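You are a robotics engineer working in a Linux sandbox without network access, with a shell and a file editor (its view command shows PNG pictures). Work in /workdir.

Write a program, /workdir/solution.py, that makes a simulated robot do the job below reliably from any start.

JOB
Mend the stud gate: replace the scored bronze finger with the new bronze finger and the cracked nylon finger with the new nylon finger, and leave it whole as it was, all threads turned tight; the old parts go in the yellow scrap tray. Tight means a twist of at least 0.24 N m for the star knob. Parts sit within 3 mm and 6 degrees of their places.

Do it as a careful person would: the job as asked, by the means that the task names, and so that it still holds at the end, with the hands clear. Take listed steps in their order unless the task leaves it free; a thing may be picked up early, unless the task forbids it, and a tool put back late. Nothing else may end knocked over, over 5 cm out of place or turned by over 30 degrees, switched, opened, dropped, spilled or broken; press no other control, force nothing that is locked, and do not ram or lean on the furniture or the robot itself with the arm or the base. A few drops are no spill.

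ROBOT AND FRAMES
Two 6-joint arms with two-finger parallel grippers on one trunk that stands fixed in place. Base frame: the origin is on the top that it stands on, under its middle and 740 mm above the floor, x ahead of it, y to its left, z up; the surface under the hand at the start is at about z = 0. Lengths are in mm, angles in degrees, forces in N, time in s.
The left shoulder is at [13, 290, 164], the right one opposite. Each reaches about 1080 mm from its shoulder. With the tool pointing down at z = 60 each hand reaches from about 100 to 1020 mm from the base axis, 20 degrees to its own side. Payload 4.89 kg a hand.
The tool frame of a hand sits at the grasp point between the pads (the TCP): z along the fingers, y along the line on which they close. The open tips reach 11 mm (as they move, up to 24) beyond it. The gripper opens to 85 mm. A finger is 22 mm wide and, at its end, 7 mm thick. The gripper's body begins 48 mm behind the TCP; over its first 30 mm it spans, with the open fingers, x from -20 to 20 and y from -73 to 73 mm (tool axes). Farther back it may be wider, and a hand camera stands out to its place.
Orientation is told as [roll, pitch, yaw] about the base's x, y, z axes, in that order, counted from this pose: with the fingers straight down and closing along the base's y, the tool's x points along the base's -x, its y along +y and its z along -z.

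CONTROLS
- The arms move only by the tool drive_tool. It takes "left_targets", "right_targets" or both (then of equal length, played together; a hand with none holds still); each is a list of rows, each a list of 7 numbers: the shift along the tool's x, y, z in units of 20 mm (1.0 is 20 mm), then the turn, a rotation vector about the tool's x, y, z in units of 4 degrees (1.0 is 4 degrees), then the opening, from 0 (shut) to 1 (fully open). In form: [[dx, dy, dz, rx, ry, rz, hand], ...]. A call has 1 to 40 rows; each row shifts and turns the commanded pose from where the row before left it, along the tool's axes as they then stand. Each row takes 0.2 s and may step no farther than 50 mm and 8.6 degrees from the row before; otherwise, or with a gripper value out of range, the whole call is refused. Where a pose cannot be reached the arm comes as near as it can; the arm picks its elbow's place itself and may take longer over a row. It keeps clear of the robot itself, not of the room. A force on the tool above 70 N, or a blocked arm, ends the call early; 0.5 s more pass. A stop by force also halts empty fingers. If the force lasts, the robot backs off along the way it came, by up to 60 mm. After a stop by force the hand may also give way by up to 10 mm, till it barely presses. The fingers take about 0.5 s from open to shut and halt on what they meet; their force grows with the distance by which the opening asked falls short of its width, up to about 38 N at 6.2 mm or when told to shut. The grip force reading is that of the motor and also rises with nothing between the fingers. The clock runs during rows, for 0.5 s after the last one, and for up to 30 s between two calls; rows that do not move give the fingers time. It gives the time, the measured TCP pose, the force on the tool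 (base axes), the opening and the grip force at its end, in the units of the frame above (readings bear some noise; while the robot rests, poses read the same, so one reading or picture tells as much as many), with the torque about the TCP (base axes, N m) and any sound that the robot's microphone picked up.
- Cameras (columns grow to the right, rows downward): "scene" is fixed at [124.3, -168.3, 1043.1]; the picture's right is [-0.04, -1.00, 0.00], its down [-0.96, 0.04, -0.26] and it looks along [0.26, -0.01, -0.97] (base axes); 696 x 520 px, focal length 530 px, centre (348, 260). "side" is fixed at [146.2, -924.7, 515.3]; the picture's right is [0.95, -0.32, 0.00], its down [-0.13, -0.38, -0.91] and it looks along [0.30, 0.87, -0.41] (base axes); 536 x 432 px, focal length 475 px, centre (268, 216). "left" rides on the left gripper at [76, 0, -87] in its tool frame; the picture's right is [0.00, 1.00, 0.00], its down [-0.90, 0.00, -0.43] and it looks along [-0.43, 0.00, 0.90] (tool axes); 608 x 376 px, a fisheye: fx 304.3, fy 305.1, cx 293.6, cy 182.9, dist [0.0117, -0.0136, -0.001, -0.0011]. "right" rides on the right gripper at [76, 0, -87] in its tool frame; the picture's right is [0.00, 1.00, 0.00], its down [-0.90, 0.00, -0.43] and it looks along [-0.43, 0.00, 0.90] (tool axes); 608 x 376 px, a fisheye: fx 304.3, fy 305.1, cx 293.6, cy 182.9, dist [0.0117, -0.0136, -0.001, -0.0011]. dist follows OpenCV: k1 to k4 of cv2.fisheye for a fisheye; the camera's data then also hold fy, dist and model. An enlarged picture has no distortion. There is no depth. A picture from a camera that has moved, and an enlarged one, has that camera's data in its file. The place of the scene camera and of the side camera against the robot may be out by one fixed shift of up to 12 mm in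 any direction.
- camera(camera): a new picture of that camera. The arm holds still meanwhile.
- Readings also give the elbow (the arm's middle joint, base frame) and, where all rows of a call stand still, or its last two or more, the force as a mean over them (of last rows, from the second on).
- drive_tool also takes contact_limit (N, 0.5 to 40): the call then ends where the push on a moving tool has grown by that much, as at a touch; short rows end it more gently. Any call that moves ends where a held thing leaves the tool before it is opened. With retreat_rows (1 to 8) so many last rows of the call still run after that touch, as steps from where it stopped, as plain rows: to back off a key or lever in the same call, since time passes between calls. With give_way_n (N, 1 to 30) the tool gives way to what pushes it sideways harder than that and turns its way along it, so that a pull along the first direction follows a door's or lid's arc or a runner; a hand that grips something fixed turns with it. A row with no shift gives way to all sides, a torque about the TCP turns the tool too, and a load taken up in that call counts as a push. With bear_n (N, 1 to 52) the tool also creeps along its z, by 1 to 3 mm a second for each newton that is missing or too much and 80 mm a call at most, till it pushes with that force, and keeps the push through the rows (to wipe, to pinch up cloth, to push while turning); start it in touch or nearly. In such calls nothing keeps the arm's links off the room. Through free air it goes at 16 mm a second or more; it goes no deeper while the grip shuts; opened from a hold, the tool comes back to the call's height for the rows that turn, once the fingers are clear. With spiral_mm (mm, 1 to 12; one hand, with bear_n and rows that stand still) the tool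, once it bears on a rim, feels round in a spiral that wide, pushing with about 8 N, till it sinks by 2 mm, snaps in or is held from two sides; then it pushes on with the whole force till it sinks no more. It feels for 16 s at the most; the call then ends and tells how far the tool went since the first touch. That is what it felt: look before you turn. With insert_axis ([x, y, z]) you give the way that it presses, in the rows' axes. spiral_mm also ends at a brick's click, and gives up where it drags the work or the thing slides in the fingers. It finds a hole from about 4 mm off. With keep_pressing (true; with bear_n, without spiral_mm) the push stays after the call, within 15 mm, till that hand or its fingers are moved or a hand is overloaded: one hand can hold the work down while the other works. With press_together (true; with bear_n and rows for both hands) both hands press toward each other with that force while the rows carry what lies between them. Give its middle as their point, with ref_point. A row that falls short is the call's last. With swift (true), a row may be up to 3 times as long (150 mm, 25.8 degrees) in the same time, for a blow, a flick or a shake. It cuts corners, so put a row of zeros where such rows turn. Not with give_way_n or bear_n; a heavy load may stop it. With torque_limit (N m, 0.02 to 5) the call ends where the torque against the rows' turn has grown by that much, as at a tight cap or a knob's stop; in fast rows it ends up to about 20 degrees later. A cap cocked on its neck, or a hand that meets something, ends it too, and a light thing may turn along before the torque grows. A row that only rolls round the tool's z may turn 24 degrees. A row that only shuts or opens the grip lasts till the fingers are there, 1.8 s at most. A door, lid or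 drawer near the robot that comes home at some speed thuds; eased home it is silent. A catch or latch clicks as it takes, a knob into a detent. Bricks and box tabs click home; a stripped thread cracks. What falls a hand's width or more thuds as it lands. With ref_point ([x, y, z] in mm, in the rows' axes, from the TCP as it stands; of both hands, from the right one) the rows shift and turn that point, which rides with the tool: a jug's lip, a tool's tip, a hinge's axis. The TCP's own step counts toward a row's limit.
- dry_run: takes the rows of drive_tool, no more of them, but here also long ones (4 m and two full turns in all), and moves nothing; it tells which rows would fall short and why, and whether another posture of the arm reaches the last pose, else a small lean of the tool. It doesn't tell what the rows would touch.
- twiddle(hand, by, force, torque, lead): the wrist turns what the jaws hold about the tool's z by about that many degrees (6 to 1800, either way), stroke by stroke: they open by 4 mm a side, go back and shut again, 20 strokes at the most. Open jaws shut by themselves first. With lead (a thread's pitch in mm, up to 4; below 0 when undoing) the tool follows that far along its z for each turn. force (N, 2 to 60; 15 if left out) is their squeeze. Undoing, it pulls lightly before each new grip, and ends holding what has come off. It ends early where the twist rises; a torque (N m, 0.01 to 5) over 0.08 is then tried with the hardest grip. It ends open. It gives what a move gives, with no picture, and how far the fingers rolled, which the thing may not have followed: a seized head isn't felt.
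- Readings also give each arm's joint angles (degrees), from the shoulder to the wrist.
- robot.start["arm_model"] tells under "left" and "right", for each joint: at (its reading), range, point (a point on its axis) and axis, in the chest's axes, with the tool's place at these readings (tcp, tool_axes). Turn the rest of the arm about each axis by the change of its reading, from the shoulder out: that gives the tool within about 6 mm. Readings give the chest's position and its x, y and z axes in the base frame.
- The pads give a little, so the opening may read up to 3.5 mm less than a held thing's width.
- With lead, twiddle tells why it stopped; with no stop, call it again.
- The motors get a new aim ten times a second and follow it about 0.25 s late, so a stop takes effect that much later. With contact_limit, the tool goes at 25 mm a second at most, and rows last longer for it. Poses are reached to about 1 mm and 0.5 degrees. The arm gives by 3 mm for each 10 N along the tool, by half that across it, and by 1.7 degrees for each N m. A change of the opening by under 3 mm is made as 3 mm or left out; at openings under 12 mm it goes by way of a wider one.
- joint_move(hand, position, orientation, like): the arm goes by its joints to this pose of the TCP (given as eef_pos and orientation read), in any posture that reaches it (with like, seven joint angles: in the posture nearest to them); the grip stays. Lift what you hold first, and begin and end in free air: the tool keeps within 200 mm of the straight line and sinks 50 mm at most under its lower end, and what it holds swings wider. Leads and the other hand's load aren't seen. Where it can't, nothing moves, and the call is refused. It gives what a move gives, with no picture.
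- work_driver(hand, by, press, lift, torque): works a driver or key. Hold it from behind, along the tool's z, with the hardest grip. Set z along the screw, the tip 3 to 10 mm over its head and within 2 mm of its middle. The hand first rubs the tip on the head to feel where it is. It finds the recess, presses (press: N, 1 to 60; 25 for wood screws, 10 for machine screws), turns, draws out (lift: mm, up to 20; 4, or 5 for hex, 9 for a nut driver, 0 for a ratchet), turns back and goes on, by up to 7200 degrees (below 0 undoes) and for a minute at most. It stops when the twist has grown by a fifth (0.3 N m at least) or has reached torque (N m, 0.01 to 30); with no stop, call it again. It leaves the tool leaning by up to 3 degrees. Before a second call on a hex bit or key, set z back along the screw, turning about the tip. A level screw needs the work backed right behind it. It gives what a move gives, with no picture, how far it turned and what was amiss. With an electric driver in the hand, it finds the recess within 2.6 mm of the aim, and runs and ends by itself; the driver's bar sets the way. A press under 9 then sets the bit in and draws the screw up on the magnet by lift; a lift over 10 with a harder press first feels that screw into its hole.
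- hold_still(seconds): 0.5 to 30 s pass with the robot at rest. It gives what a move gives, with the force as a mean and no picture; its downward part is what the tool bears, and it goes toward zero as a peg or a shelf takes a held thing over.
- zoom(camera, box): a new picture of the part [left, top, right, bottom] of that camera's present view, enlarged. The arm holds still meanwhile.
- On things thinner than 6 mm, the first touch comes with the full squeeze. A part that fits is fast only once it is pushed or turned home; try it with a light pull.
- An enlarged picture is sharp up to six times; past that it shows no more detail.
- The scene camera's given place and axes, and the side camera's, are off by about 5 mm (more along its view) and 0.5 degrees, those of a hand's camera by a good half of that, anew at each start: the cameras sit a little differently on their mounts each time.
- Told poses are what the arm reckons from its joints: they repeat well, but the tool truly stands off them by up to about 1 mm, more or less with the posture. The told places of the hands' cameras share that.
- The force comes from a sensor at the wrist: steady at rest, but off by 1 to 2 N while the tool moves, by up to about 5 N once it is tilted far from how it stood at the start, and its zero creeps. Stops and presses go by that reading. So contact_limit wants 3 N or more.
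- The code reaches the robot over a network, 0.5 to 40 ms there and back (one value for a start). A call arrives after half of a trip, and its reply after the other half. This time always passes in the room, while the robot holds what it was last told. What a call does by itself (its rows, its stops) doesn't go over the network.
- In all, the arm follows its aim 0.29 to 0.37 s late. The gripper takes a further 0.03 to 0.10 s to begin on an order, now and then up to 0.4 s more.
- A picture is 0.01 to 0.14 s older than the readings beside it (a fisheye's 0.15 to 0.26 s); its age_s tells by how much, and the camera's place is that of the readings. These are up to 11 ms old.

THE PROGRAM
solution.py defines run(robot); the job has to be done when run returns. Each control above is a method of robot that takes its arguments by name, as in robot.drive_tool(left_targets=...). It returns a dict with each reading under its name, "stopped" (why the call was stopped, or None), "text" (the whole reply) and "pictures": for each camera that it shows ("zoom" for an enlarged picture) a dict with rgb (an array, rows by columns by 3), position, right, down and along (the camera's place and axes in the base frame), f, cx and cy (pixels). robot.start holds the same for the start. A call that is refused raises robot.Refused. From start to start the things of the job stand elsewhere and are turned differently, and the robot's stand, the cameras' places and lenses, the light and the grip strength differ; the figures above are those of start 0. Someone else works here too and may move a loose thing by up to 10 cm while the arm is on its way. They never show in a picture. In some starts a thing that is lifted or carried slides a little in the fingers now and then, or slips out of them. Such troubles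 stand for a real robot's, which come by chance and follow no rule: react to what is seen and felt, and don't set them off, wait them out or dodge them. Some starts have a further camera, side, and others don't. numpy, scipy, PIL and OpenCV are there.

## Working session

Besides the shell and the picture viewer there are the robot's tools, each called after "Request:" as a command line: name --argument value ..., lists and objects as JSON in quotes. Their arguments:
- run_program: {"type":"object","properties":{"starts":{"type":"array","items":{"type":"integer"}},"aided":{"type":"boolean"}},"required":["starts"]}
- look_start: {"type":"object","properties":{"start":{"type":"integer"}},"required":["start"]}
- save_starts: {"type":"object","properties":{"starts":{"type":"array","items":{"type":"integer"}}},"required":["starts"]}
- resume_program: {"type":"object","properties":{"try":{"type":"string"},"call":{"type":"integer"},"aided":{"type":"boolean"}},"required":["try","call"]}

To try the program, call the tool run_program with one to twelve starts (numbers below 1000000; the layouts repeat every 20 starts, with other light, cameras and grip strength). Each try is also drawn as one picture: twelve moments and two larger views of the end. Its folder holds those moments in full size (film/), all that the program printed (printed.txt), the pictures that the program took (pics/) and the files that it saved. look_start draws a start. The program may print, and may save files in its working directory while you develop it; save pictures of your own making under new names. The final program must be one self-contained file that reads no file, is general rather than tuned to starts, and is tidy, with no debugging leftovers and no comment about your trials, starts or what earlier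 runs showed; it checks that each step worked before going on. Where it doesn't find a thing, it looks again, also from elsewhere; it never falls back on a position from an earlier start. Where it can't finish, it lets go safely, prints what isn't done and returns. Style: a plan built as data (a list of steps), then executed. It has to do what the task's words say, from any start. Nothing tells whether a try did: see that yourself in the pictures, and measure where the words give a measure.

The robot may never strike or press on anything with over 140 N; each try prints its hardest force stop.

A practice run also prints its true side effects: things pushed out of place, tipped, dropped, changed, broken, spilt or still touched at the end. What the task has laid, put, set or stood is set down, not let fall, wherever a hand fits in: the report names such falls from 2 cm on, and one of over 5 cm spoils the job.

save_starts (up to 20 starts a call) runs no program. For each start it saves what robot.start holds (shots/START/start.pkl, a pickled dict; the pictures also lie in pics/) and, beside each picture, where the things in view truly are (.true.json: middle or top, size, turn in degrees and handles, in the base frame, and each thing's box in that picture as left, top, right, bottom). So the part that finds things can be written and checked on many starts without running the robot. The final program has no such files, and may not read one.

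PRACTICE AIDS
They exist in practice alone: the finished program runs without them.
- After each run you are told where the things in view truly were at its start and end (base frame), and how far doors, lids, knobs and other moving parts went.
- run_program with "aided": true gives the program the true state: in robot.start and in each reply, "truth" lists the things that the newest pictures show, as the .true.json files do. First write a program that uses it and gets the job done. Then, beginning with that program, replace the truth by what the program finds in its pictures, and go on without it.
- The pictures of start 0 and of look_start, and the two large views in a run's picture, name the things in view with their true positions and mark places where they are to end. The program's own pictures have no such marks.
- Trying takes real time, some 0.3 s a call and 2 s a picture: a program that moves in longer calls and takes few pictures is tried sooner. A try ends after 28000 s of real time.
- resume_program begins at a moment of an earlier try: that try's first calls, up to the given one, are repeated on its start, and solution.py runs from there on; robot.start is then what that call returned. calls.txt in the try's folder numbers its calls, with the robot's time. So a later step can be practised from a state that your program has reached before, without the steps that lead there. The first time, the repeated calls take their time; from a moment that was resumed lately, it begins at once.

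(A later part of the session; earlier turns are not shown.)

View /workdir/view/sc0.png

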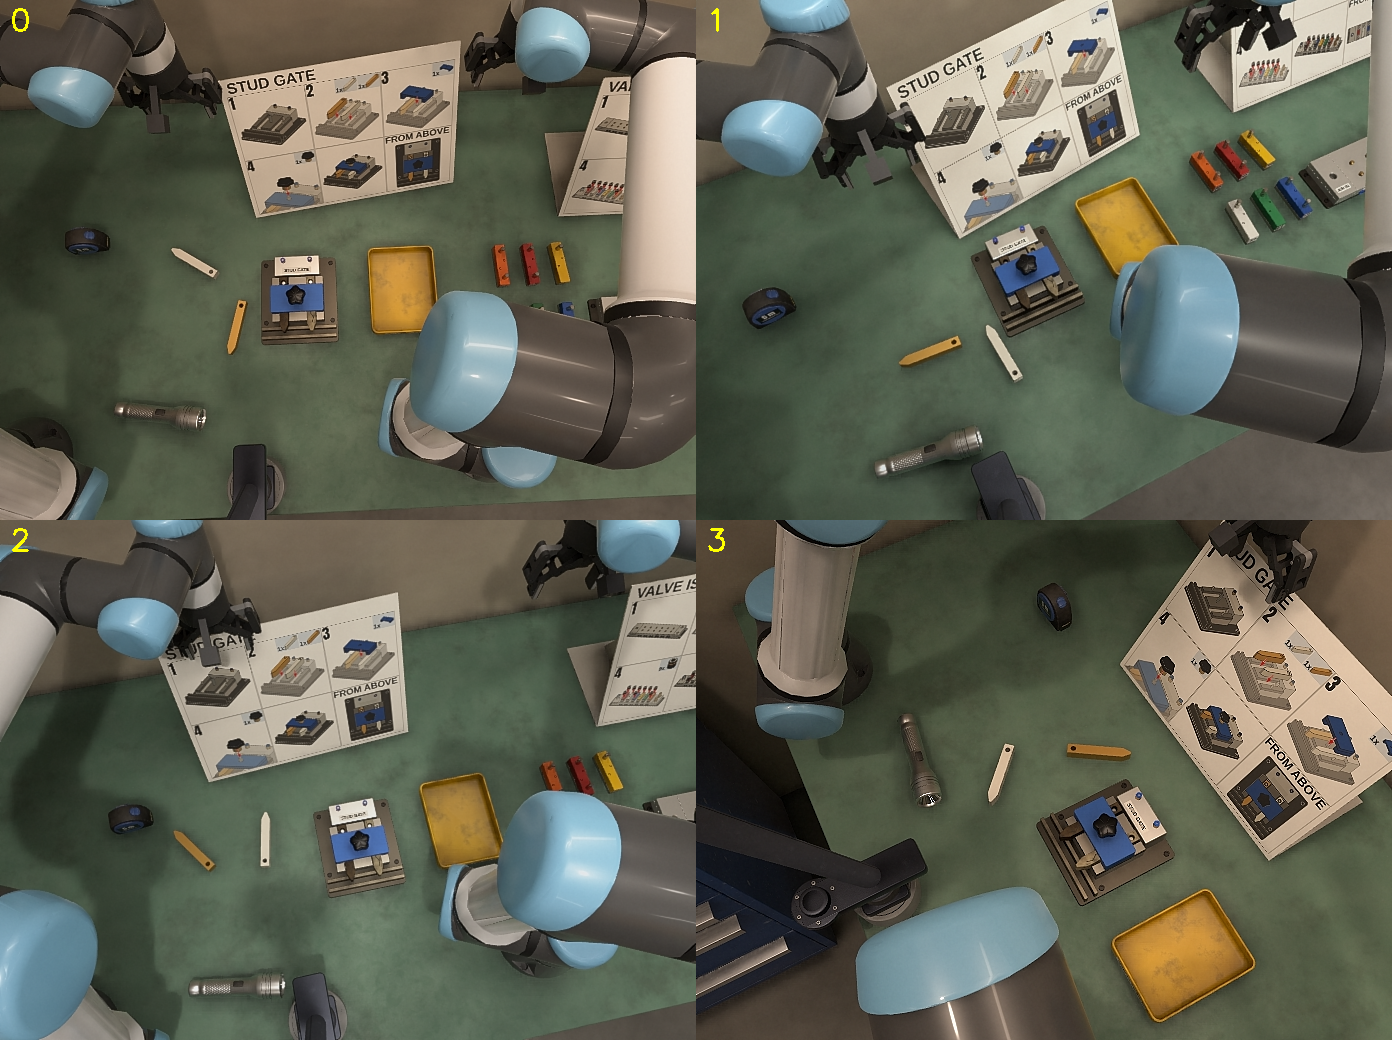

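View /workdir/view/sc1.png

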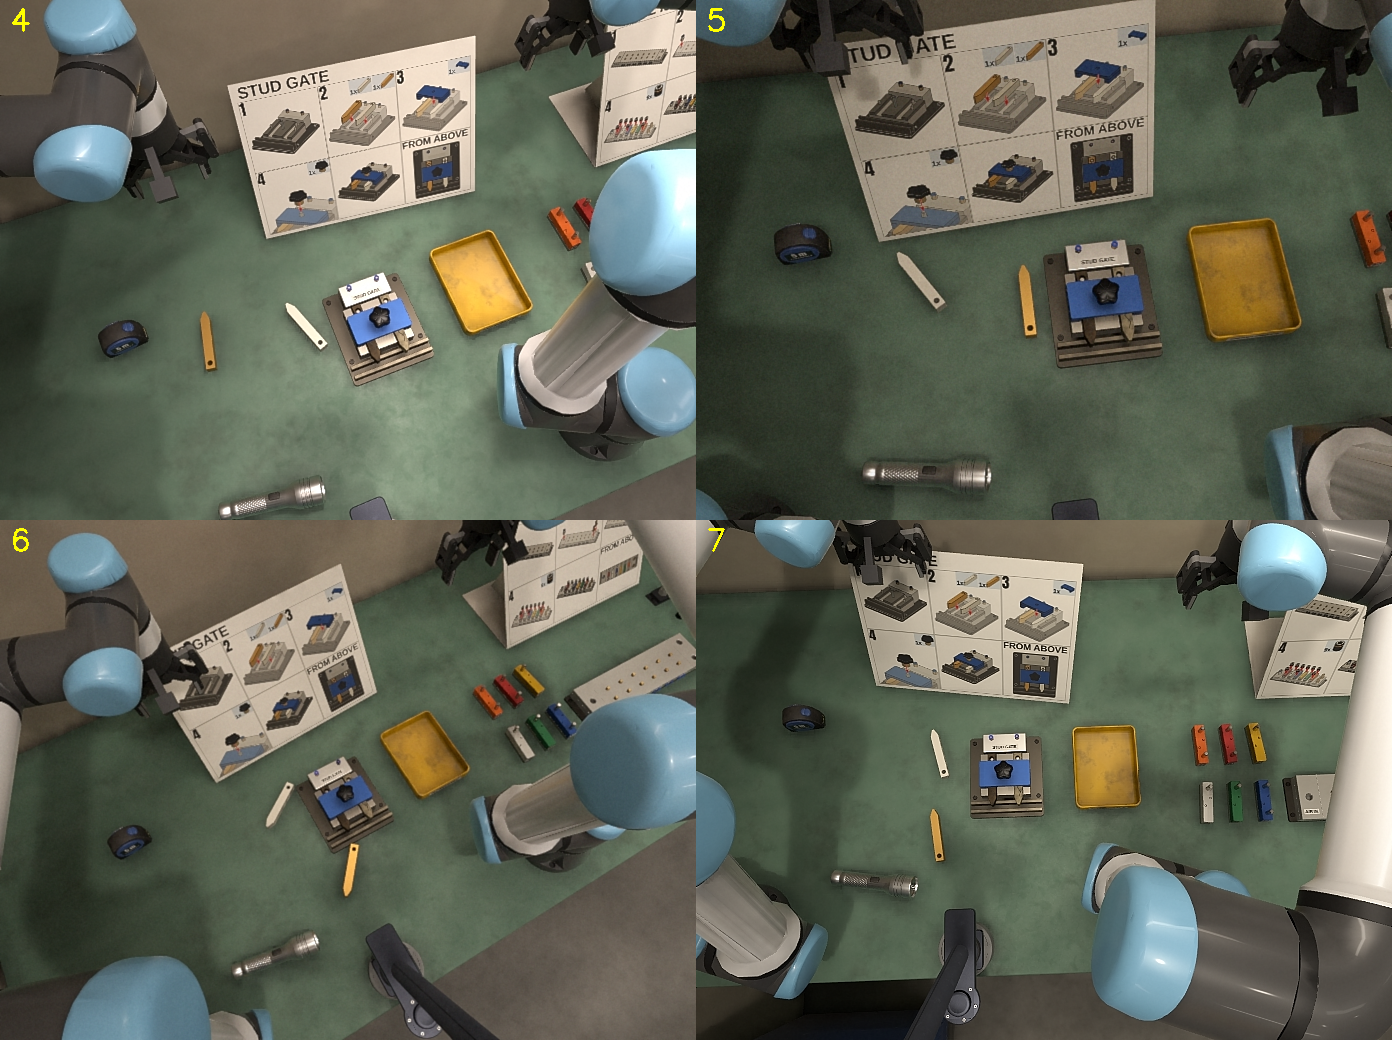

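View /workdir/view/sc2.png

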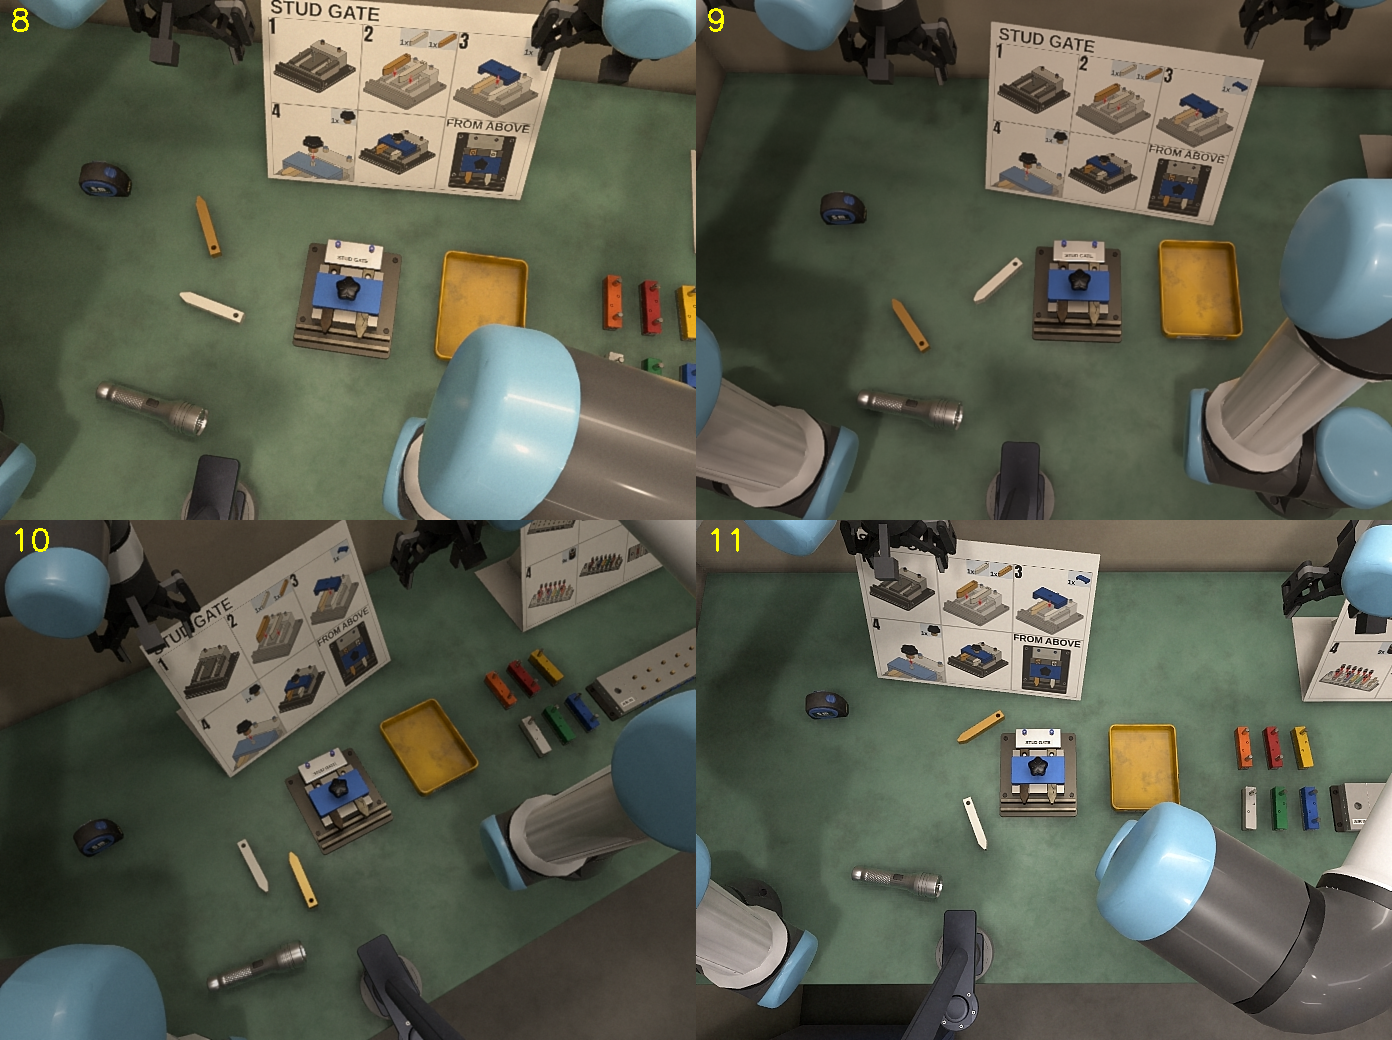

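View /workdir/view/sc3.png

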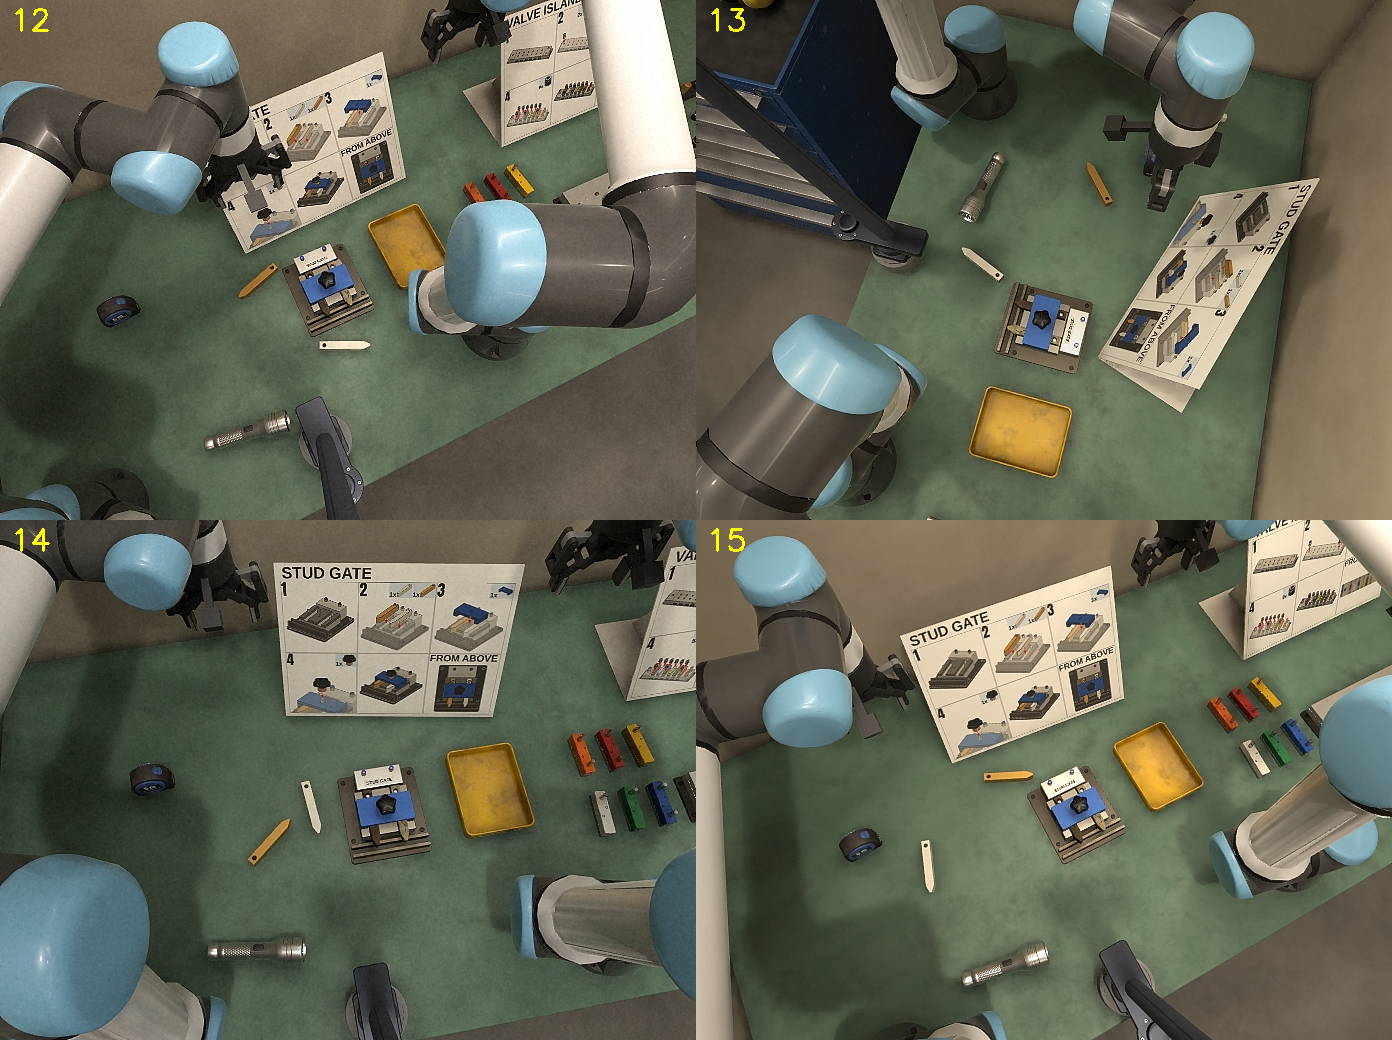

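View /workdir/view/sc4.png

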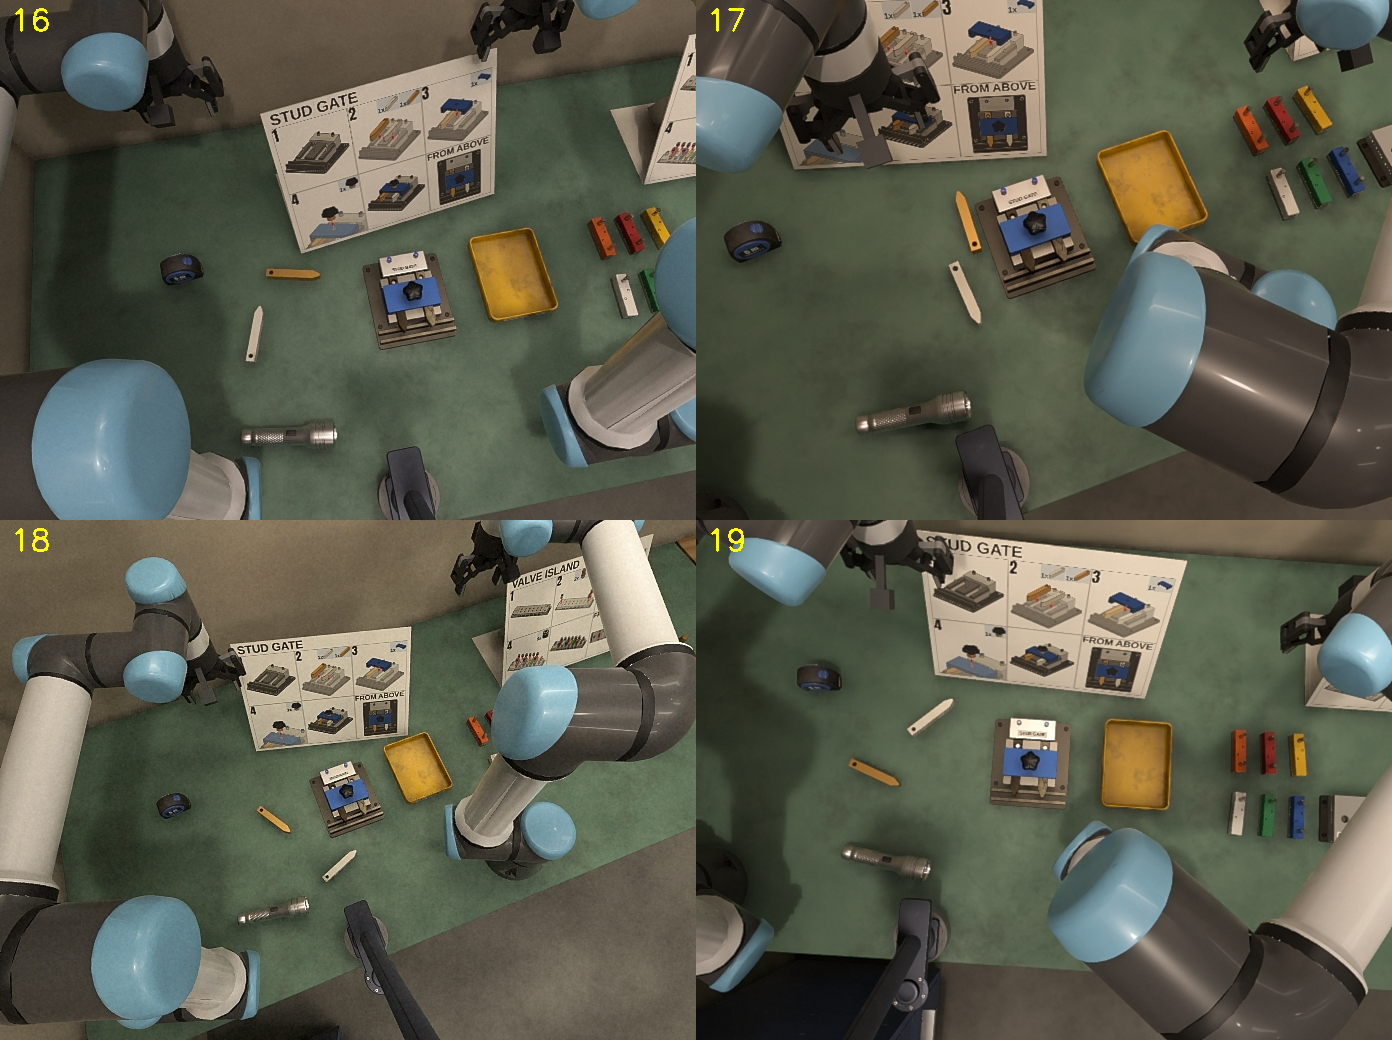

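```bash
cd /workdir && python3 -c "
import json,glob
for i in range(20):
    T={}
    for f in glob.glob(f'shots/{i}/pics/*.true.json'):
        for t in json.load(open(f))['things']: T[t['name']]=t
    print(i)
    print('   '+'; '.join(f\"{n} {[int(v) for v in t.get('centre',t.get('top'))]} {int(t['yaw'])}\"+(f\" {[int(v) for v in t['size']]}\" if i<3 or 'finger' in n or 'cover' in n or 'knob' in n else '') for n,t in T.items() if n!='gate scrap'))
"
```

```text
0
   new bronze finger [286, 42, 10] -103 [16, 105, 20]; new nylon finger [421, 129, 10] 147 [16, 105, 20]; gate cover [330, -80, 48] -90 [100, 52, 20]; star knob [330, -80, 72] -90 [36, 34, 26]; scored bronze finger [320, -54, 40] -90 [16, 105, 20]; cracked nylon finger [320, -106, 40] -90 [16, 105, 20]; stud gate leaflet [639, -188, 133] -82 [420, 193, 265]; orange valve [385, -485, 24] -89 [20, 82, 47]; tape measure [470, 343, 33] -85 [72, 32, 67]; red valve [385, -543, 24] -87 [20, 82, 47]; yellow valve [385, -601, 24] -85 [20, 82, 47]; yellow scrap tray [345, -285, 15] -90 [130, 170, 30]; valve island leaflet [584, -830, 133] -90 [420, 193, 265]
1
   new bronze finger [281, 23, 10] 177 [16, 105, 20]; new nylon finger [229, -86, 10] 96 [16, 105, 20]; gate cover [330, -180, 48] -90 [100, 52, 20]; star knob [330, -180, 72] -90 [36, 34, 26]; scored bronze finger [321, -154, 40] -90 [16, 105, 20]; cracked nylon finger [321, -206, 40] -90 [16, 105, 20]; orange valve [385, -585, 24] -89 [20, 82, 47]; stud gate leaflet [588, -296, 133] -82 [420, 193, 265]; red valve [385, -643, 24] -87 [20, 82, 47]; tape measure [470, 243, 33] -85 [72, 32, 67]; white valve [263, -585, 24] -95 [20, 82, 47]; yellow scrap tray [345, -385, 15] -90 [130, 170, 30]; green valve [263, -643, 24] -93 [20, 82, 47]; yellow valve [385, -701,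 24] -85 [20, 82, 47]; blue valve [263, -701, 24] -91 [20, 82, 47]
2
   new bronze finger [340, 182, 10] 126 [16, 105, 20]; new nylon finger [333, 44, 10] 81 [16, 105, 20]; gate cover [280, -130, 48] -90 [100, 52, 20]; star knob [280, -130, 72] -90 [36, 34, 26]; scored bronze finger [271, -104, 40] -90 [16, 105, 20]; cracked nylon finger [271, -156, 40] -90 [16, 105, 20]; stud gate leaflet [584, -64, 133] -86 [420, 193, 265]; tape measure [420, 293, 33] -85 [72, 32, 67]; orange valve [335, -535, 24] -89 [20, 82, 47]; red valve [335, -593, 24] -87 [20, 82, 47]; yellow valve [335, -651, 24] -85 [20, 82, 47]
3
   new bronze finger [400, 55, 10] 57 [16, 105, 20]; new nylon finger [238, 96, 10] -44 [16, 105, 20]; gate cover [330, -80, 48] -90 [100, 52, 20]; star knob [330, -80, 72] -90 [36, 34, 26]; scored bronze finger [320, -54, 40] -90 [16, 105, 20]; cracked nylon finger [320, -106, 40] -90 [16, 105, 20]; stud gate leaflet [628, -13, 133] -87; orange valve [385, -485, 24] -89; tape measure [470, 343, 33] -85; yellow scrap tray [345, -285, 15] -90; red valve [385, -543, 24] -87; yellow valve [385, -601, 24] -85
4
   new bronze finger [418, 157, 10] 81 [16, 105, 20]; new nylon finger [382, -11, 10] 110 [16, 105, 20]; gate cover [330, -130, 48] -90 [100, 52, 20]; star knob [330, -130, 72] -90 [36, 34, 26]; scored bronze finger [321, -104, 40] -90 [16, 105, 20]; cracked nylon finger [321, -156, 40] -90 [16, 105, 20]; orange valve [385, -535, 24] -89; red valve [385, -593, 24] -87; yellow valve [385, -651, 24] -85; tape measure [470, 293, 33] -85; stud gate leaflet [646, -220, 133] -97; valve island leaflet [584, -880, 133] -90; yellow scrap tray [345, -335, 15] -90; white valve [263, -535, 24] -95; green valve [263, -593, 24] -93
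5
   new bronze finger [351, 26, 10] 90 [16, 105, 20]; new nylon finger [400, 177, 10] 123 [16, 105, 20]; gate cover [330, -80, 48] -90 [100, 52, 20]; star knob [330, -80, 72] -90 [36, 34, 26]; scored bronze finger [321, -54, 40] -90 [16, 105, 20]; cracked nylon finger [321, -106, 40] -90 [16, 105, 20]; yellow scrap tray [345, -285, 15] -90; stud gate leaflet [580, 32, 133] -87; orange valve [385, -485, 24] -89; tape measure [469, 343, 33] -85; red valve [385, -543, 24] -87; white valve [263, -485, 24] -95; yellow valve [385, -601, 24] -85; green valve [263, -543, 24] -93
6
   new bronze finger [202, -20, 10] -129 [16, 105, 20]; new nylon finger [395, 44, 10] -144 [16, 105, 20]; gate cover [330, -80, 48] -90 [100, 52, 20]; star knob [330, -80, 72] -90 [36, 34, 26]; scored bronze finger [321, -54, 40] -90 [16, 105, 20]; cracked nylon finger [321, -106, 40] -90 [16, 105, 20]; stud gate leaflet [621, -65, 133] -86; orange valve [385, -485, 24] -89; tape measure [469, 343, 33] -85; red valve [385, -543, 24] -87; yellow valve [385, -601, 24] -85; yellow scrap tray [345, -285, 15] -90; white valve [263, -485, 24] -95; green valve [263, -543, 24] -93; blue valve [263, -601, 24] -91
7
   new bronze finger [218, 61, 10] 98 [16, 105, 20]; new nylon finger [388, 58, 10] 105 [16, 105, 20]; gate cover [330, -80, 48] -90 [100, 52, 20]; star knob [330, -80, 72] -90 [36, 34, 26]; scored bronze finger [321, -54, 40] -90 [16, 105, 20]; cracked nylon finger [321, -106, 40] -90 [16, 105, 20]; stud gate leaflet [616, -22, 133] -98; orange valve [385, -485, 24] -89; red valve [385, -543, 24] -87; tape measure [469, 343, 33] -85; yellow valve [385, -601, 24] -85; yellow scrap tray [345, -285, 15] -90; white valve [263, -485, 24] -95; green valve [263, -543, 24] -93
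8
   new bronze finger [422, 113, 10] 117 [16, 105, 20]; new nylon finger [291, 78, 10] 167 [16, 105, 20]; gate cover [330, -130, 48] -90 [100, 52, 20]; star knob [330, -130, 72] -90 [36, 34, 26]; scored bronze finger [321, -104, 40] -90 [16, 105, 20]; cracked nylon finger [321, -156, 40] -90 [16, 105, 20]; stud gate leaflet [631, -172, 133] -87; tape measure [470, 293, 33] -85; orange valve [385, -535, 24] -89; yellow scrap tray [345, -335, 15] -90; red valve [385, -593, 24] -87; yellow valve [385, -651, 24] -85
9
   new bronze finger [267, 200, 10] 128 [16, 105, 20]; new nylon finger [349, 58, 10] -133 [16, 105, 20]; gate cover [330, -80, 48] -90 [100, 52, 20]; star knob [330, -80, 72] -90 [36, 34, 26]; scored bronze finger [321, -54, 40] -90 [16, 105, 20]; cracked nylon finger [321, -106, 40] -90 [16, 105, 20]; stud gate leaflet [599, -128, 133] -99; tape measure [469, 343, 33] -85; orange valve [385, -485, 24] -89; yellow scrap tray [345, -285, 15] -90; red valve [385, -543, 24] -87; yellow valve [385, -601, 24] -85
10
   new bronze finger [229, 49, 10] 87 [16, 105, 20]; new nylon finger [290, 115, 10] -88 [16, 105, 20]; gate cover [330, -80, 48] -90 [100, 52, 20]; star knob [330, -80, 72] -90 [36, 34, 26]; scored bronze finger [320, -54, 40] -90 [16, 105, 20]; cracked nylon finger [320, -106, 40] -90 [16, 105, 20]; stud gate leaflet [612, -102, 133] -78; orange valve [385, -485, 24] -89; yellow scrap tray [345, -285, 15] -90; red valve [385, -543, 24] -87; yellow valve [385, -601, 24] -85; white valve [263, -485, 24] -95; tape measure [470, 343, 33] -85; green valve [263, -543, 24] -93
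11
   new bronze finger [429, -14, 10] -146 [16, 105, 20]; new nylon finger [235, -11, 10] -69 [16, 105, 20]; gate cover [330, -130, 48] -90 [100, 52, 20]; star knob [330, -130, 72] -90 [36, 34, 26]; scored bronze finger [321, -104, 40] -90 [16, 105, 20]; cracked nylon finger [321, -156, 40] -90 [16, 105, 20]; stud gate leaflet [612, -19, 133] -97; orange valve [385, -535, 24] -89; red valve [385, -593, 24] -87; yellow valve [385, -651, 24] -85; white valve [263, -535, 24] -95; green valve [263, -593, 24] -93; tape measure [470, 293, 33] -85; blue valve [263, -651, 24] -91; yellow scrap tray [345, -335, 15] -90
12
   new bronze finger [362, 2, 10] -161 [16, 105, 20]; new nylon finger [154, -111, 10] -24 [16, 105, 20]; gate cover [280, -130, 48] -90 [100, 52, 20]; star knob [280, -130, 72] -90 [36, 34, 26]; scored bronze finger [271, -104, 40] -90 [16, 105, 20]; cracked nylon finger [271, -156, 40] -90 [16, 105, 20]; stud gate leaflet [546, -201, 133] -87; orange valve [335, -535, 24] -89; red valve [335, -593, 24] -87; yellow valve [335, -651, 24] -85; yellow scrap tray [295, -335, 15] -90; white valve [213, -535, 24] -95
13
   new bronze finger [367, 255, 10] -140 [16, 105, 20]; new nylon finger [176, 14, 10] -113 [16, 105, 20]; gate cover [330, -80, 48] -90 [100, 52, 20]; star knob [330, -80, 72] -90 [36, 34, 26]; scored bronze finger [320, -54, 40] -90 [16, 105, 20]; cracked nylon finger [320, -106, 40] -90 [16, 105, 20]; stud gate leaflet [612, 57, 133] -109; orange valve [385, -485, 24] -89; red valve [385, -543, 24] -87; yellow valve [385, -601, 24] -85; tape measure [470, 343, 33] -85; valve island leaflet [584, -830, 133] -90; yellow scrap tray [345, -285, 15] -90
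14
   new bronze finger [317, 136, 10] 40 [16, 105, 20]; new nylon finger [368, 51, 10] -84 [16, 105, 20]; gate cover [330, -80, 48] -90 [100, 52, 20]; star knob [330, -80, 72] -90 [36, 34, 26]; scored bronze finger [321, -54, 40] -90 [16, 105, 20]; cracked nylon finger [321, -106, 40] -90 [16, 105, 20]; stud gate leaflet [631, -149, 133] -100; tape measure [469, 343, 33] -85; orange valve [385, -485, 24] -89; red valve [385, -543, 24] -87; yellow scrap tray [345, -285, 15] -90; yellow valve [385, -601, 24] -85; white valve [263, -485, 24] -95
15
   new bronze finger [472, 11, 10] -24 [16, 105, 20]; new nylon finger [370, 239, 10] -106 [16, 105, 20]; gate cover [330, -80, 48] -90 [100, 52, 20]; star knob [330, -80, 72] -90 [36, 34, 26]; scored bronze finger [321, -54, 40] -90 [16, 105, 20]; cracked nylon finger [321, -106, 40] -90 [16, 105, 20]; stud gate leaflet [639, -110, 133] -94; tape measure [469, 343, 33] -85; orange valve [385, -485, 24] -89; red valve [385, -543, 24] -87; yellow scrap tray [345, -285, 15] -90; yellow valve [385, -601, 24] -85; white valve [263, -485, 24] -95
16
   new bronze finger [425, 131, 10] -13 [16, 105, 20]; new nylon finger [322, 218, 10] 73 [16, 105, 20]; gate cover [330, -80, 48] -90 [100, 52, 20]; star knob [330, -80, 72] -90 [36, 34, 26]; scored bronze finger [321, -54, 40] -90 [16, 105, 20]; cracked nylon finger [321, -106, 40] -90 [16, 105, 20]; stud gate leaflet [593, -86, 133] -82; tape measure [469, 343, 33] -85; yellow scrap tray [345, -285, 15] -90; orange valve [385, -485, 24] -89
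17
   new bronze finger [392, -86, 10] 88 [16, 105, 20]; new nylon finger [279, -47, 10] -85 [16, 105, 20]; gate cover [330, -180, 48] -90 [100, 52, 20]; star knob [330, -180, 72] -90 [36, 34, 26]; scored bronze finger [321, -154, 40] -90 [16, 105, 20]; cracked nylon finger [321, -206, 40] -90 [16, 105, 20]; orange valve [385, -585, 24] -89; red valve [385, -643, 24] -87; white valve [263, -585, 24] -95; green valve [263, -643, 24] -93; yellow valve [385, -701, 24] -85; yellow scrap tray [345, -385, 15] -90; blue valve [263, -701, 24] -91; stud gate leaflet [614, -72, 133] -106; tape measure [470, 243, 33] -85
18
   new bronze finger [344, 113, 10] -57 [16, 105, 20]; new nylon finger [177, -4, 10] 22 [16, 105, 20]; gate cover [330, -80, 48] -90 [100, 52, 20]; star knob [330, -80, 72] -90 [36, 34, 26]; scored bronze finger [321, -54, 40] -90 [16, 105, 20]; cracked nylon finger [321, -106, 40] -90 [16, 105, 20]; stud gate leaflet [593, -125, 133] -104; tape measure [469, 343, 33] -85; orange valve [385, -485, 24] -89; red valve [385, -543, 24] -87; yellow valve [385, -601, 24] -85; valve island leaflet [584, -830, 133] -90
19
   new bronze finger [295, 119, 10] -21 [16, 105, 20]; new nylon finger [415, 20, 10] 42 [16, 105, 20]; gate cover [330, -180, 48] -90 [100, 52, 20]; star knob [330, -180, 72] -90 [36, 34, 26]; scored bronze finger [321, -154, 40] -90 [16, 105, 20]; cracked nylon finger [321, -206, 40] -90 [16, 105, 20]; orange valve [385, -585, 24] -89; red valve [385, -643, 24] -87; stud gate leaflet [587, -193, 133] -93; yellow valve [385, -701, 24] -85; white valve [263, -585, 24] -95; green valve [263, -643, 24] -93; tape measure [470, 243, 33] -85; blue valve [263, -701, 24] -91; yellow scrap tray [345, -385, 15] -90
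```

```bash
cd /workdir && cat > dev/lib0.py <<'EOF'
import numpy as np, cv2, pickle
from scipy.spatial.transform import Rotation as Rot
R0=np.diag([-1.,1.,-1.])
def ori2R(o): return Rot.from_euler('xyz',o,degrees=True).as_matrix()@R0
def Rof(yaw=0,pitch=0,roll=0): return ori2R([roll,pitch,yaw])
class Arm:
    def __init__(s,robot,hand):
        s.r=robot; s.h=hand; s.last=robot.start; s.grip=min(1,s.last[hand+'_opening']/85)
    @property
    def p(s): return np.array(s.last[s.h+'_eef_pos'])
    @property
    def R(s): return ori2R(s.last[s.h+'_orientation'])
    def rows(s,p,R,grip,step=40,rstep=8):
        p0,R0_=s.p,s.R
        rv=Rot.from_matrix(R0_.T@R).as_rotvec()
        n=int(max(1,np.ceil(np.linalg.norm(p-p0)/step),np.ceil(np.degrees(np.linalg.norm(rv))/rstep)))
        out=[];Rc=R0_
        for i in range(n):
            d=Rc.T@(p-p0)/n
            out.append([*(d/20),*(np.degrees(rv)/n/4),grip]); Rc=Rc@Rot.from_rotvec(rv/n).as_matrix()
        return [[float(v) for v in r] for r in out]
    def go(s,p=None,R=None,grip=None,step=40,rstep=8,**kw):
        p=s.p if p is None else np.array(p,float); R=s.R if R is None else R
        if grip is not None: s.grip=grip
        rows=s.rows(p,R,s.grip,step,rstep)
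        for i in range(0,len(rows),40):
            s.last=s.r.drive_tool(**{s.h+'_targets':rows[i:i+40]},**kw)
            if s.last['stopped']: break
        s.show('go',p)
        return s.last
    def show(s,tag,p=''):
        l=s.last;h=s.h
        print(tag,np.round(p,1) if len(p) else '',l['time_s'],l[h+'_eef_pos'],l[h+'_orientation'],'F',l[h+'_ft_force'],'T',l[h+'_torque'],'op',l[h+'_opening'],l[h+'_finger_force'],l['stopped'],list(l.get('pictures',{})))
EOF
cat dev/lib0.py > solution.py; cat >> solution.py <<'EOF'
def run(robot):
    print([k for k in dir(robot) if not k.startswith('_')])
    r=robot.zoom(camera='scene',box=[215,40,465,225]); print(r['text'], r.keys())
    robot.zoom(camera='scene',box=[240,245,356,350])
    robot.zoom(camera='scene',box=[305,70,395,145])
    robot.zoom(camera='scene',box=[380,60,470,135])
    robot.zoom(camera='scene',box=[245,145,335,220])
    robot.zoom(camera='scene',box=[225,90,315,160])
    robot.zoom(camera='side',box=[170,215,280,305])
    a=Arm(robot,'left')
    a.go([450,80,320]); print(a.last['text'])
    a.go([330,-80,200]); print(a.last['text'])
    robot.camera(camera='left')
    a.go([330,-80,130]); r=robot.camera(camera='left'); print(r['text'])
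    r=robot.zoom(camera='left',box=[190,60,400,260]); print({k:v for k,v in r['pictures']['zoom'].items() if k!='rgb'}, r['pictures']['zoom']['rgb'].shape)
    for yaw in (45,90,135,-45,-90):
        a.go([330,-80,130],Rof(yaw)); r=robot.camera(camera='left'); print(a.last['left_joint angles'])
        r=robot.zoom(camera='left',box=[170,30,420,260])
EOF
```

```text
(no output)
```

Request:
run_program --starts '[0]' --aided true

```text
start 0: the program ran to its end; ended at 18 s after 28 calls; force stops 0; side effects: none; picture: runs/002_start0/film.png
truly, at the start (base frame, mm): new bronze finger middle [286.0, 42.0, 10.0], turned -103.0 degrees; new nylon finger middle [421.0, 129.0, 10.0], turned 147.0 degrees; gate cover middle [330.0, -80.0, 48.0], turned -90.0 degrees; star knob middle [330.0, -80.0, 72.0], turned -90.0 degrees; scored bronze finger middle [320.0, -54.0, 40.0], turned -90.0 degrees; cracked nylon finger middle [320.0, -106.0, 40.0], turned -90.0 degrees; gate scrap top [345.0, -285.0, 4.0], turned -90.0 degrees; stud gate leaflet middle [639.0, -188.0, 133.0], turned -82.0 degrees; orange valve middle [385.0, -485.0, 24.0], turned -89.0 degrees; tape measure middle [470.0, 343.0, 33.0], turned -85.0 degrees; red valve middle [385.0, -543.0, 24.0], turned -87.0 degrees; yellow valve middle [385.0, -601.0, 24.0], turned -85.0 degrees; yellow scrap tray middle [345.0, -285.0, 15.0], turned -90.0 degrees; valve island leaflet middle [584.0, -830.0, 133.0], turned -90.0 degrees
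truly, at the end (base frame, mm): new bronze finger middle [286.0, 42.0, 10.0], turned -103.0 degrees; new nylon finger middle [421.0, 129.0, 10.0], turned 147.0 degrees; gate cover middle [330.0, -80.0, 48.0], turned -90.0 degrees; star knob middle [330.0, -80.0, 72.0], turned -90.0 degrees; scored bronze finger middle [320.0, -54.0, 40.0], turned -90.0 degrees; cracked nylon finger middle [320.0, -106.0, 40.0], turned -90.0 degrees; gate scrap top [345.0, -285.0, 4.0], turned -90.0 degrees; yellow scrap tray middle [345.0, -285.0, 15.0], turned -90.0 degrees; stud gate leaflet middle [639.0, -188.0, 133.0], turned -82.0 degrees; torch middle [130.0, 183.0, 22.0], turned -100.0 degrees; orange valve middle [385.0, -485.0, 24.0], turned -89.0 degrees; red valve middle [385.0, -543.0, 24.0], turned -87.0 degrees; yellow valve middle [385.0, -601.0, 24.0], turned -85.0 degrees; white valve middle [263.0, -485.0, 24.0], turned -95.0 degrees; valve island leaflet middle [584.0, -830.0, 133.0], turned -90.0 degrees
t_orientation: [0.0, 0.1, 0.0]
right_ft_force: [0.0, 0.3, -0.1]
right_torque: [-0.04, 0.0, 0.0]
right_opening: 85.2
right_finger_force: 0.1
right_joint angles: [-16.1, 7.6, 0.0, 88.0, 95.5, 90.0, -16.1]
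right_elbow: [116.0, -429.2, 585.0]
left joints allow a turn about the tool's z of: [200.0, -140.0]
chest position: [0.1, 0.1, 164.1]
chest axes: [[1.0, 0.0001, 0.0], [-0.0001, 1.0, 0.0], [0.0, 0.0, 1.0]]
go [330. -80. 200.] 3.6 [330.2, -80.4, 200.4] [0.1, -0.1, 0.0] F [0.4, -0.5, -0.7] T [0.07, 0.04, 0.01] op 85.2 0.0 None []
time_s: 3.6
left_eef_pos: [330.2, -80.4, 200.4]
left_orientation: [0.1, -0.1, 0.0]
left_ft_force: [0.4, -0.5, -0.7]
left_torque: [0.07, 0.04, 0.01]
left_opening: 85.2
left_finger_force: 0.0
left_joint angles: [48.1, 11.6, 0.0, 99.0, 110.6, 90.1, 48.1]
left_elbow: [112.1, 352.3, 580.1]
right_eef_pos: [622.1, -442.3, 304.8]
right_orientation: [0.0, 0.0, 0.0]
right_ft_force: [0.0, 0.0, 0.1]
right_torque: [0.0, 0.0, 0.0]
right_opening: 85.2
right_finger_force: 0.0
right_joint angles: [-16.1, 7.6, 0.0, 88.0, 95.6, 90.0, -16.1]
right_elbow: [116.0, -429.2, 585.0]
left joints allow a turn about the tool's z of: [220.0, -120.0]
chest position: [0.1, 0.1, 164.1]
chest axes: [[1.0, 0.0, 0.0], [0.0, 1.0, 0.0], [0.0, 0.0, 1.0]]
go [330. -80. 130.] 4.7 [329.6, -80.0, 129.2] [0.0, 0.0, 0.0] F [0.0, 0.4, -1.1] T [-0.07, -0.04, 0.02] op 85.2 0.1 None []
taken
{'position': array([253.6, -80.5, 216.3]), 'right': array([-5.e-04,  1.e+00, -5.e-04]), 'down': array([9.031e-01, 8.000e-04, 4.294e-01]), 'along': array([ 4.294e-01, -2.000e-04, -9.031e-01]), 'f': 799.1, 'cx': 299.4, 'cy': 374.0, 'age_s': 0.22} (608, 608, 3)
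go [330. -80. 130.] 6.6 [330.3, -78.8, 130.2] [0.0, 0.0, 45.0] F [-0.1, 0.0, 0.4] T [0.0, -0.02, 0.01] op 85.2 0.1 None []
[47.9, 15.7, 0.0, 105.2, 120.9, 90.0, 93.0]
go [330. -80. 130.] 8.5 [330.6, -80.7, 130.0] [0.0, 0.0, 90.0] F [0.0, 0.5, -1.0] T [-0.09, -0.02, 0.01] op 85.2 0.1 None []
[48.0, 15.9, 0.0, 104.9, 120.7, 90.0, 138.0]
go [330. -80. 130.] 10.4 [330.6, -79.0, 129.9] [0.1, 0.0, 127.5] F [0.1, 0.6, -0.1] T [-0.08, 0.0, -0.01] op 85.2 0.2 None []
[47.9, 15.7, 0.0, 105.1, 120.9, 89.9, 175.4]
go [330. -80. 130.] 15.6 [330.4, -79.8, 130.1] [-0.1, -0.1, -45.1] F [0.1, 0.2, -0.5] T [-0.04, 0.0, 0.02] op 85.2 0.0 None []
[47.9, 15.7, 0.0, 105.1, 120.9, 89.9, 2.8]
go [330. -80. 130.] 17.5 [329.7, -80.4, 130.1] [-0.1, -0.1, -89.9] F [-0.1, -0.3, -0.8] T [0.03, -0.03, 0.01] op 85.2 0.0 None []
[48.0, 15.8, 0.0, 105.0, 120.8, 89.9, -41.9]
```

```bash
cd /workdir && ls -R runs/002_start0; head -40 runs/002_start0/printed.txt; cat runs/002_start0/calls.txt | cut -c1-200
```

```text
runs/002_start0:
calls.txt
film
film.png
pics
printed.txt
solution.py

runs/002_start0/film:
00_0s.png
01_0s.png
02_7s.png
03_7s.png
04_7s.png
05_7s.png
06_16s.png
07_16s.png
08_16s.png
09_16s.png
10_18s.png
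11_18s.png

runs/002_start0/pics:
000_left.json
000_left.png
000_right.json
000_right.png
000_scene.json
000_scene.png
000_side.json
000_side.png
001_zoom.json
001_zoom.png
002_zoom.json
002_zoom.png
003_zoom.json
003_zoom.png
004_zoom.json
004_zoom.png
005_zoom.json
005_zoom.png
006_zoom.json
006_zoom.png
007_zoom.json
007_zoom.png
010_left.json
010_left.png
012_left.json
012_left.png
013_zoom.json
013_zoom.png
016_left.json
016_left.png
017_zoom.json
017_zoom.png
019_left.json
019_left.png
020_zoom.json
020_zoom.png
022_left.json
022_left.png
023_zoom.json
023_zoom.png
026_left.json
026_left.png
027_zoom.json
027_zoom.png
029_left.json
029_left.png
030_zoom.json
030_zoom.png
['Refused', 'start']
2.78 times; it has an f, cx and cy of its own dict_keys(['stopped', 'text', '2.78 times; it has an f, cx and cy of its own', 'truth', 'pictures'])
go [450.  80. 320.] 1.7 [449.6, 79.6, 320.2] [0.0, -0.2, 0.0] F [0.0, 0.1, -0.3] T [-0.02, -0.02, 0.01] op 85.2 0.0 None []
time_s: 1.7
left_eef_pos: [449.6, 79.6, 320.2]
left_orientation: [0.0, -0.2, 0.0]
left_ft_force: [0.0, 0.1, -0.3]
left_torque: [-0.02, -0.02, 0.01]
left_opening: 85.2
left_finger_force: 0.0
left_joint angles: [26.1, 1.0, 0.0, 92.9, 94.1, 90.1, 26.2]
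left_elbow: [64.0, 410.0, 589.0]
right_eef_pos: [622.1, -442.3, 304.8]
right_orientation: [0.0, 0.1, 0.0]
right_ft_force: [0.0, 0.3, -0.1]
right_torque: [-0.04, 0.0, 0.0]
right_opening: 85.2
right_finger_force: 0.1
right_joint angles: [-16.1, 7.6, 0.0, 88.0, 95.5, 90.0, -16.1]
right_elbow: [116.0, -429.2, 585.0]
left joints allow a turn about the tool's z of: [200.0, -140.0]
chest position: [0.1, 0.1, 164.1]
chest axes: [[1.0, 0.0001, 0.0], [-0.0001, 1.0, 0.0], [0.0, 0.0, 1.0]]
go [330. -80. 200.] 3.6 [330.2, -80.4, 200.4] [0.1, -0.1, 0.0] F [0.4, -0.5, -0.7] T [0.07, 0.04, 0.01] op 85.2 0.0 None []
time_s: 3.6
left_eef_pos: [330.2, -80.4, 200.4]
left_orientation: [0.1, -0.1, 0.0]
left_ft_force: [0.4, -0.5, -0.7]
left_torque: [0.07, 0.04, 0.01]
left_opening: 85.2
left_finger_force: 0.0
left_joint angles: [48.1, 11.6, 0.0, 99.0, 110.6, 90.1, 48.1]
left_elbow: [112.1, 352.3, 580.1]
right_eef_pos: [622.1, -442.3, 304.8]
right_orientation: [0.0, 0.0, 0.0]
right_ft_force: [0.0, 0.0, 0.1]
right_torque: [0.0, 0.0, 0.0]
right_opening: 85.2
right_finger_force: 0.0
right_joint angles: [-16.1, 7.6, 0.0, 88.0, 95.6, 90.0, -16.1]
1 0.1 s zoom
2 0.1 s zoom
3 0.1 s zoom
4 0.1 s zoom
5 0.2 s zoom
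6 0.2 s zoom
7 0.2 s zoom
8 1.7 s drive_tool
9 3.6 s drive_tool
10 3.6 s camera
11 4.7 s drive_tool
12 4.7 s camera
13 4.7 s zoom
14 6.6 s drive_tool
15 6.6 s camera
16 6.6 s zoom
17 8.5 s drive_tool
18 8.5 s camera
19 8.5 s zoom
20 10.4 s drive_tool
21 10.4 s camera
22 10.5 s zoom
23 15.6 s drive_tool
24 15.6 s camera
25 15.6 s zoom
26 17.5 s drive_tool
27 17.5 s camera
28 17.5 s zoom
```

```bash
cd /workdir && cat > dev/mont.py <<'EOF'
import sys,cv2,numpy as np,os
def mont(files,out,cols=3,size=None,label=True):
    ims=[cv2.imread(f) if isinstance(f,str) else f for f in files]
    if size: ims=[cv2.resize(i,None,fx=size/max(i.shape[:2]),fy=size/max(i.shape[:2]),interpolation=cv2.INTER_AREA if size<max(i.shape[:2]) else cv2.INTER_CUBIC) for i in ims]
    H=max(i.shape[0] for i in ims);W=max(i.shape[1] for i in ims)
    rows=-(-len(ims)//cols)
    M=np.zeros((rows*H,cols*W,3),np.uint8)
    for k,i in enumerate(ims):
        y,x=k//cols*H,k%cols*W
        M[y:y+i.shape[0],x:x+i.shape[1]]=i
        if label and isinstance(files[k],str): cv2.putText(M,os.path.basename(files[k])[:-4],(x+5,y+18),0,.55,(0,255,255),2)
    cv2.imwrite(out,M)
if __name__=='__main__':
    mont(sys.argv[4:],sys.argv[1],int(sys.argv[2]),int(sys.argv[3]) or None)
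EOF
P=runs/002_start0/pics; python3 dev/mont.py view/a.png 3 0 $P/00[2-7]_zoom.png; python3 dev/mont.py view/b.png 3 0 $P/0[1-3]*_zoom.png;  python3 dev/mont.py view/c.png 2 0 $P/010_left.png $P/012_left.png
```

```text
(no output)
```

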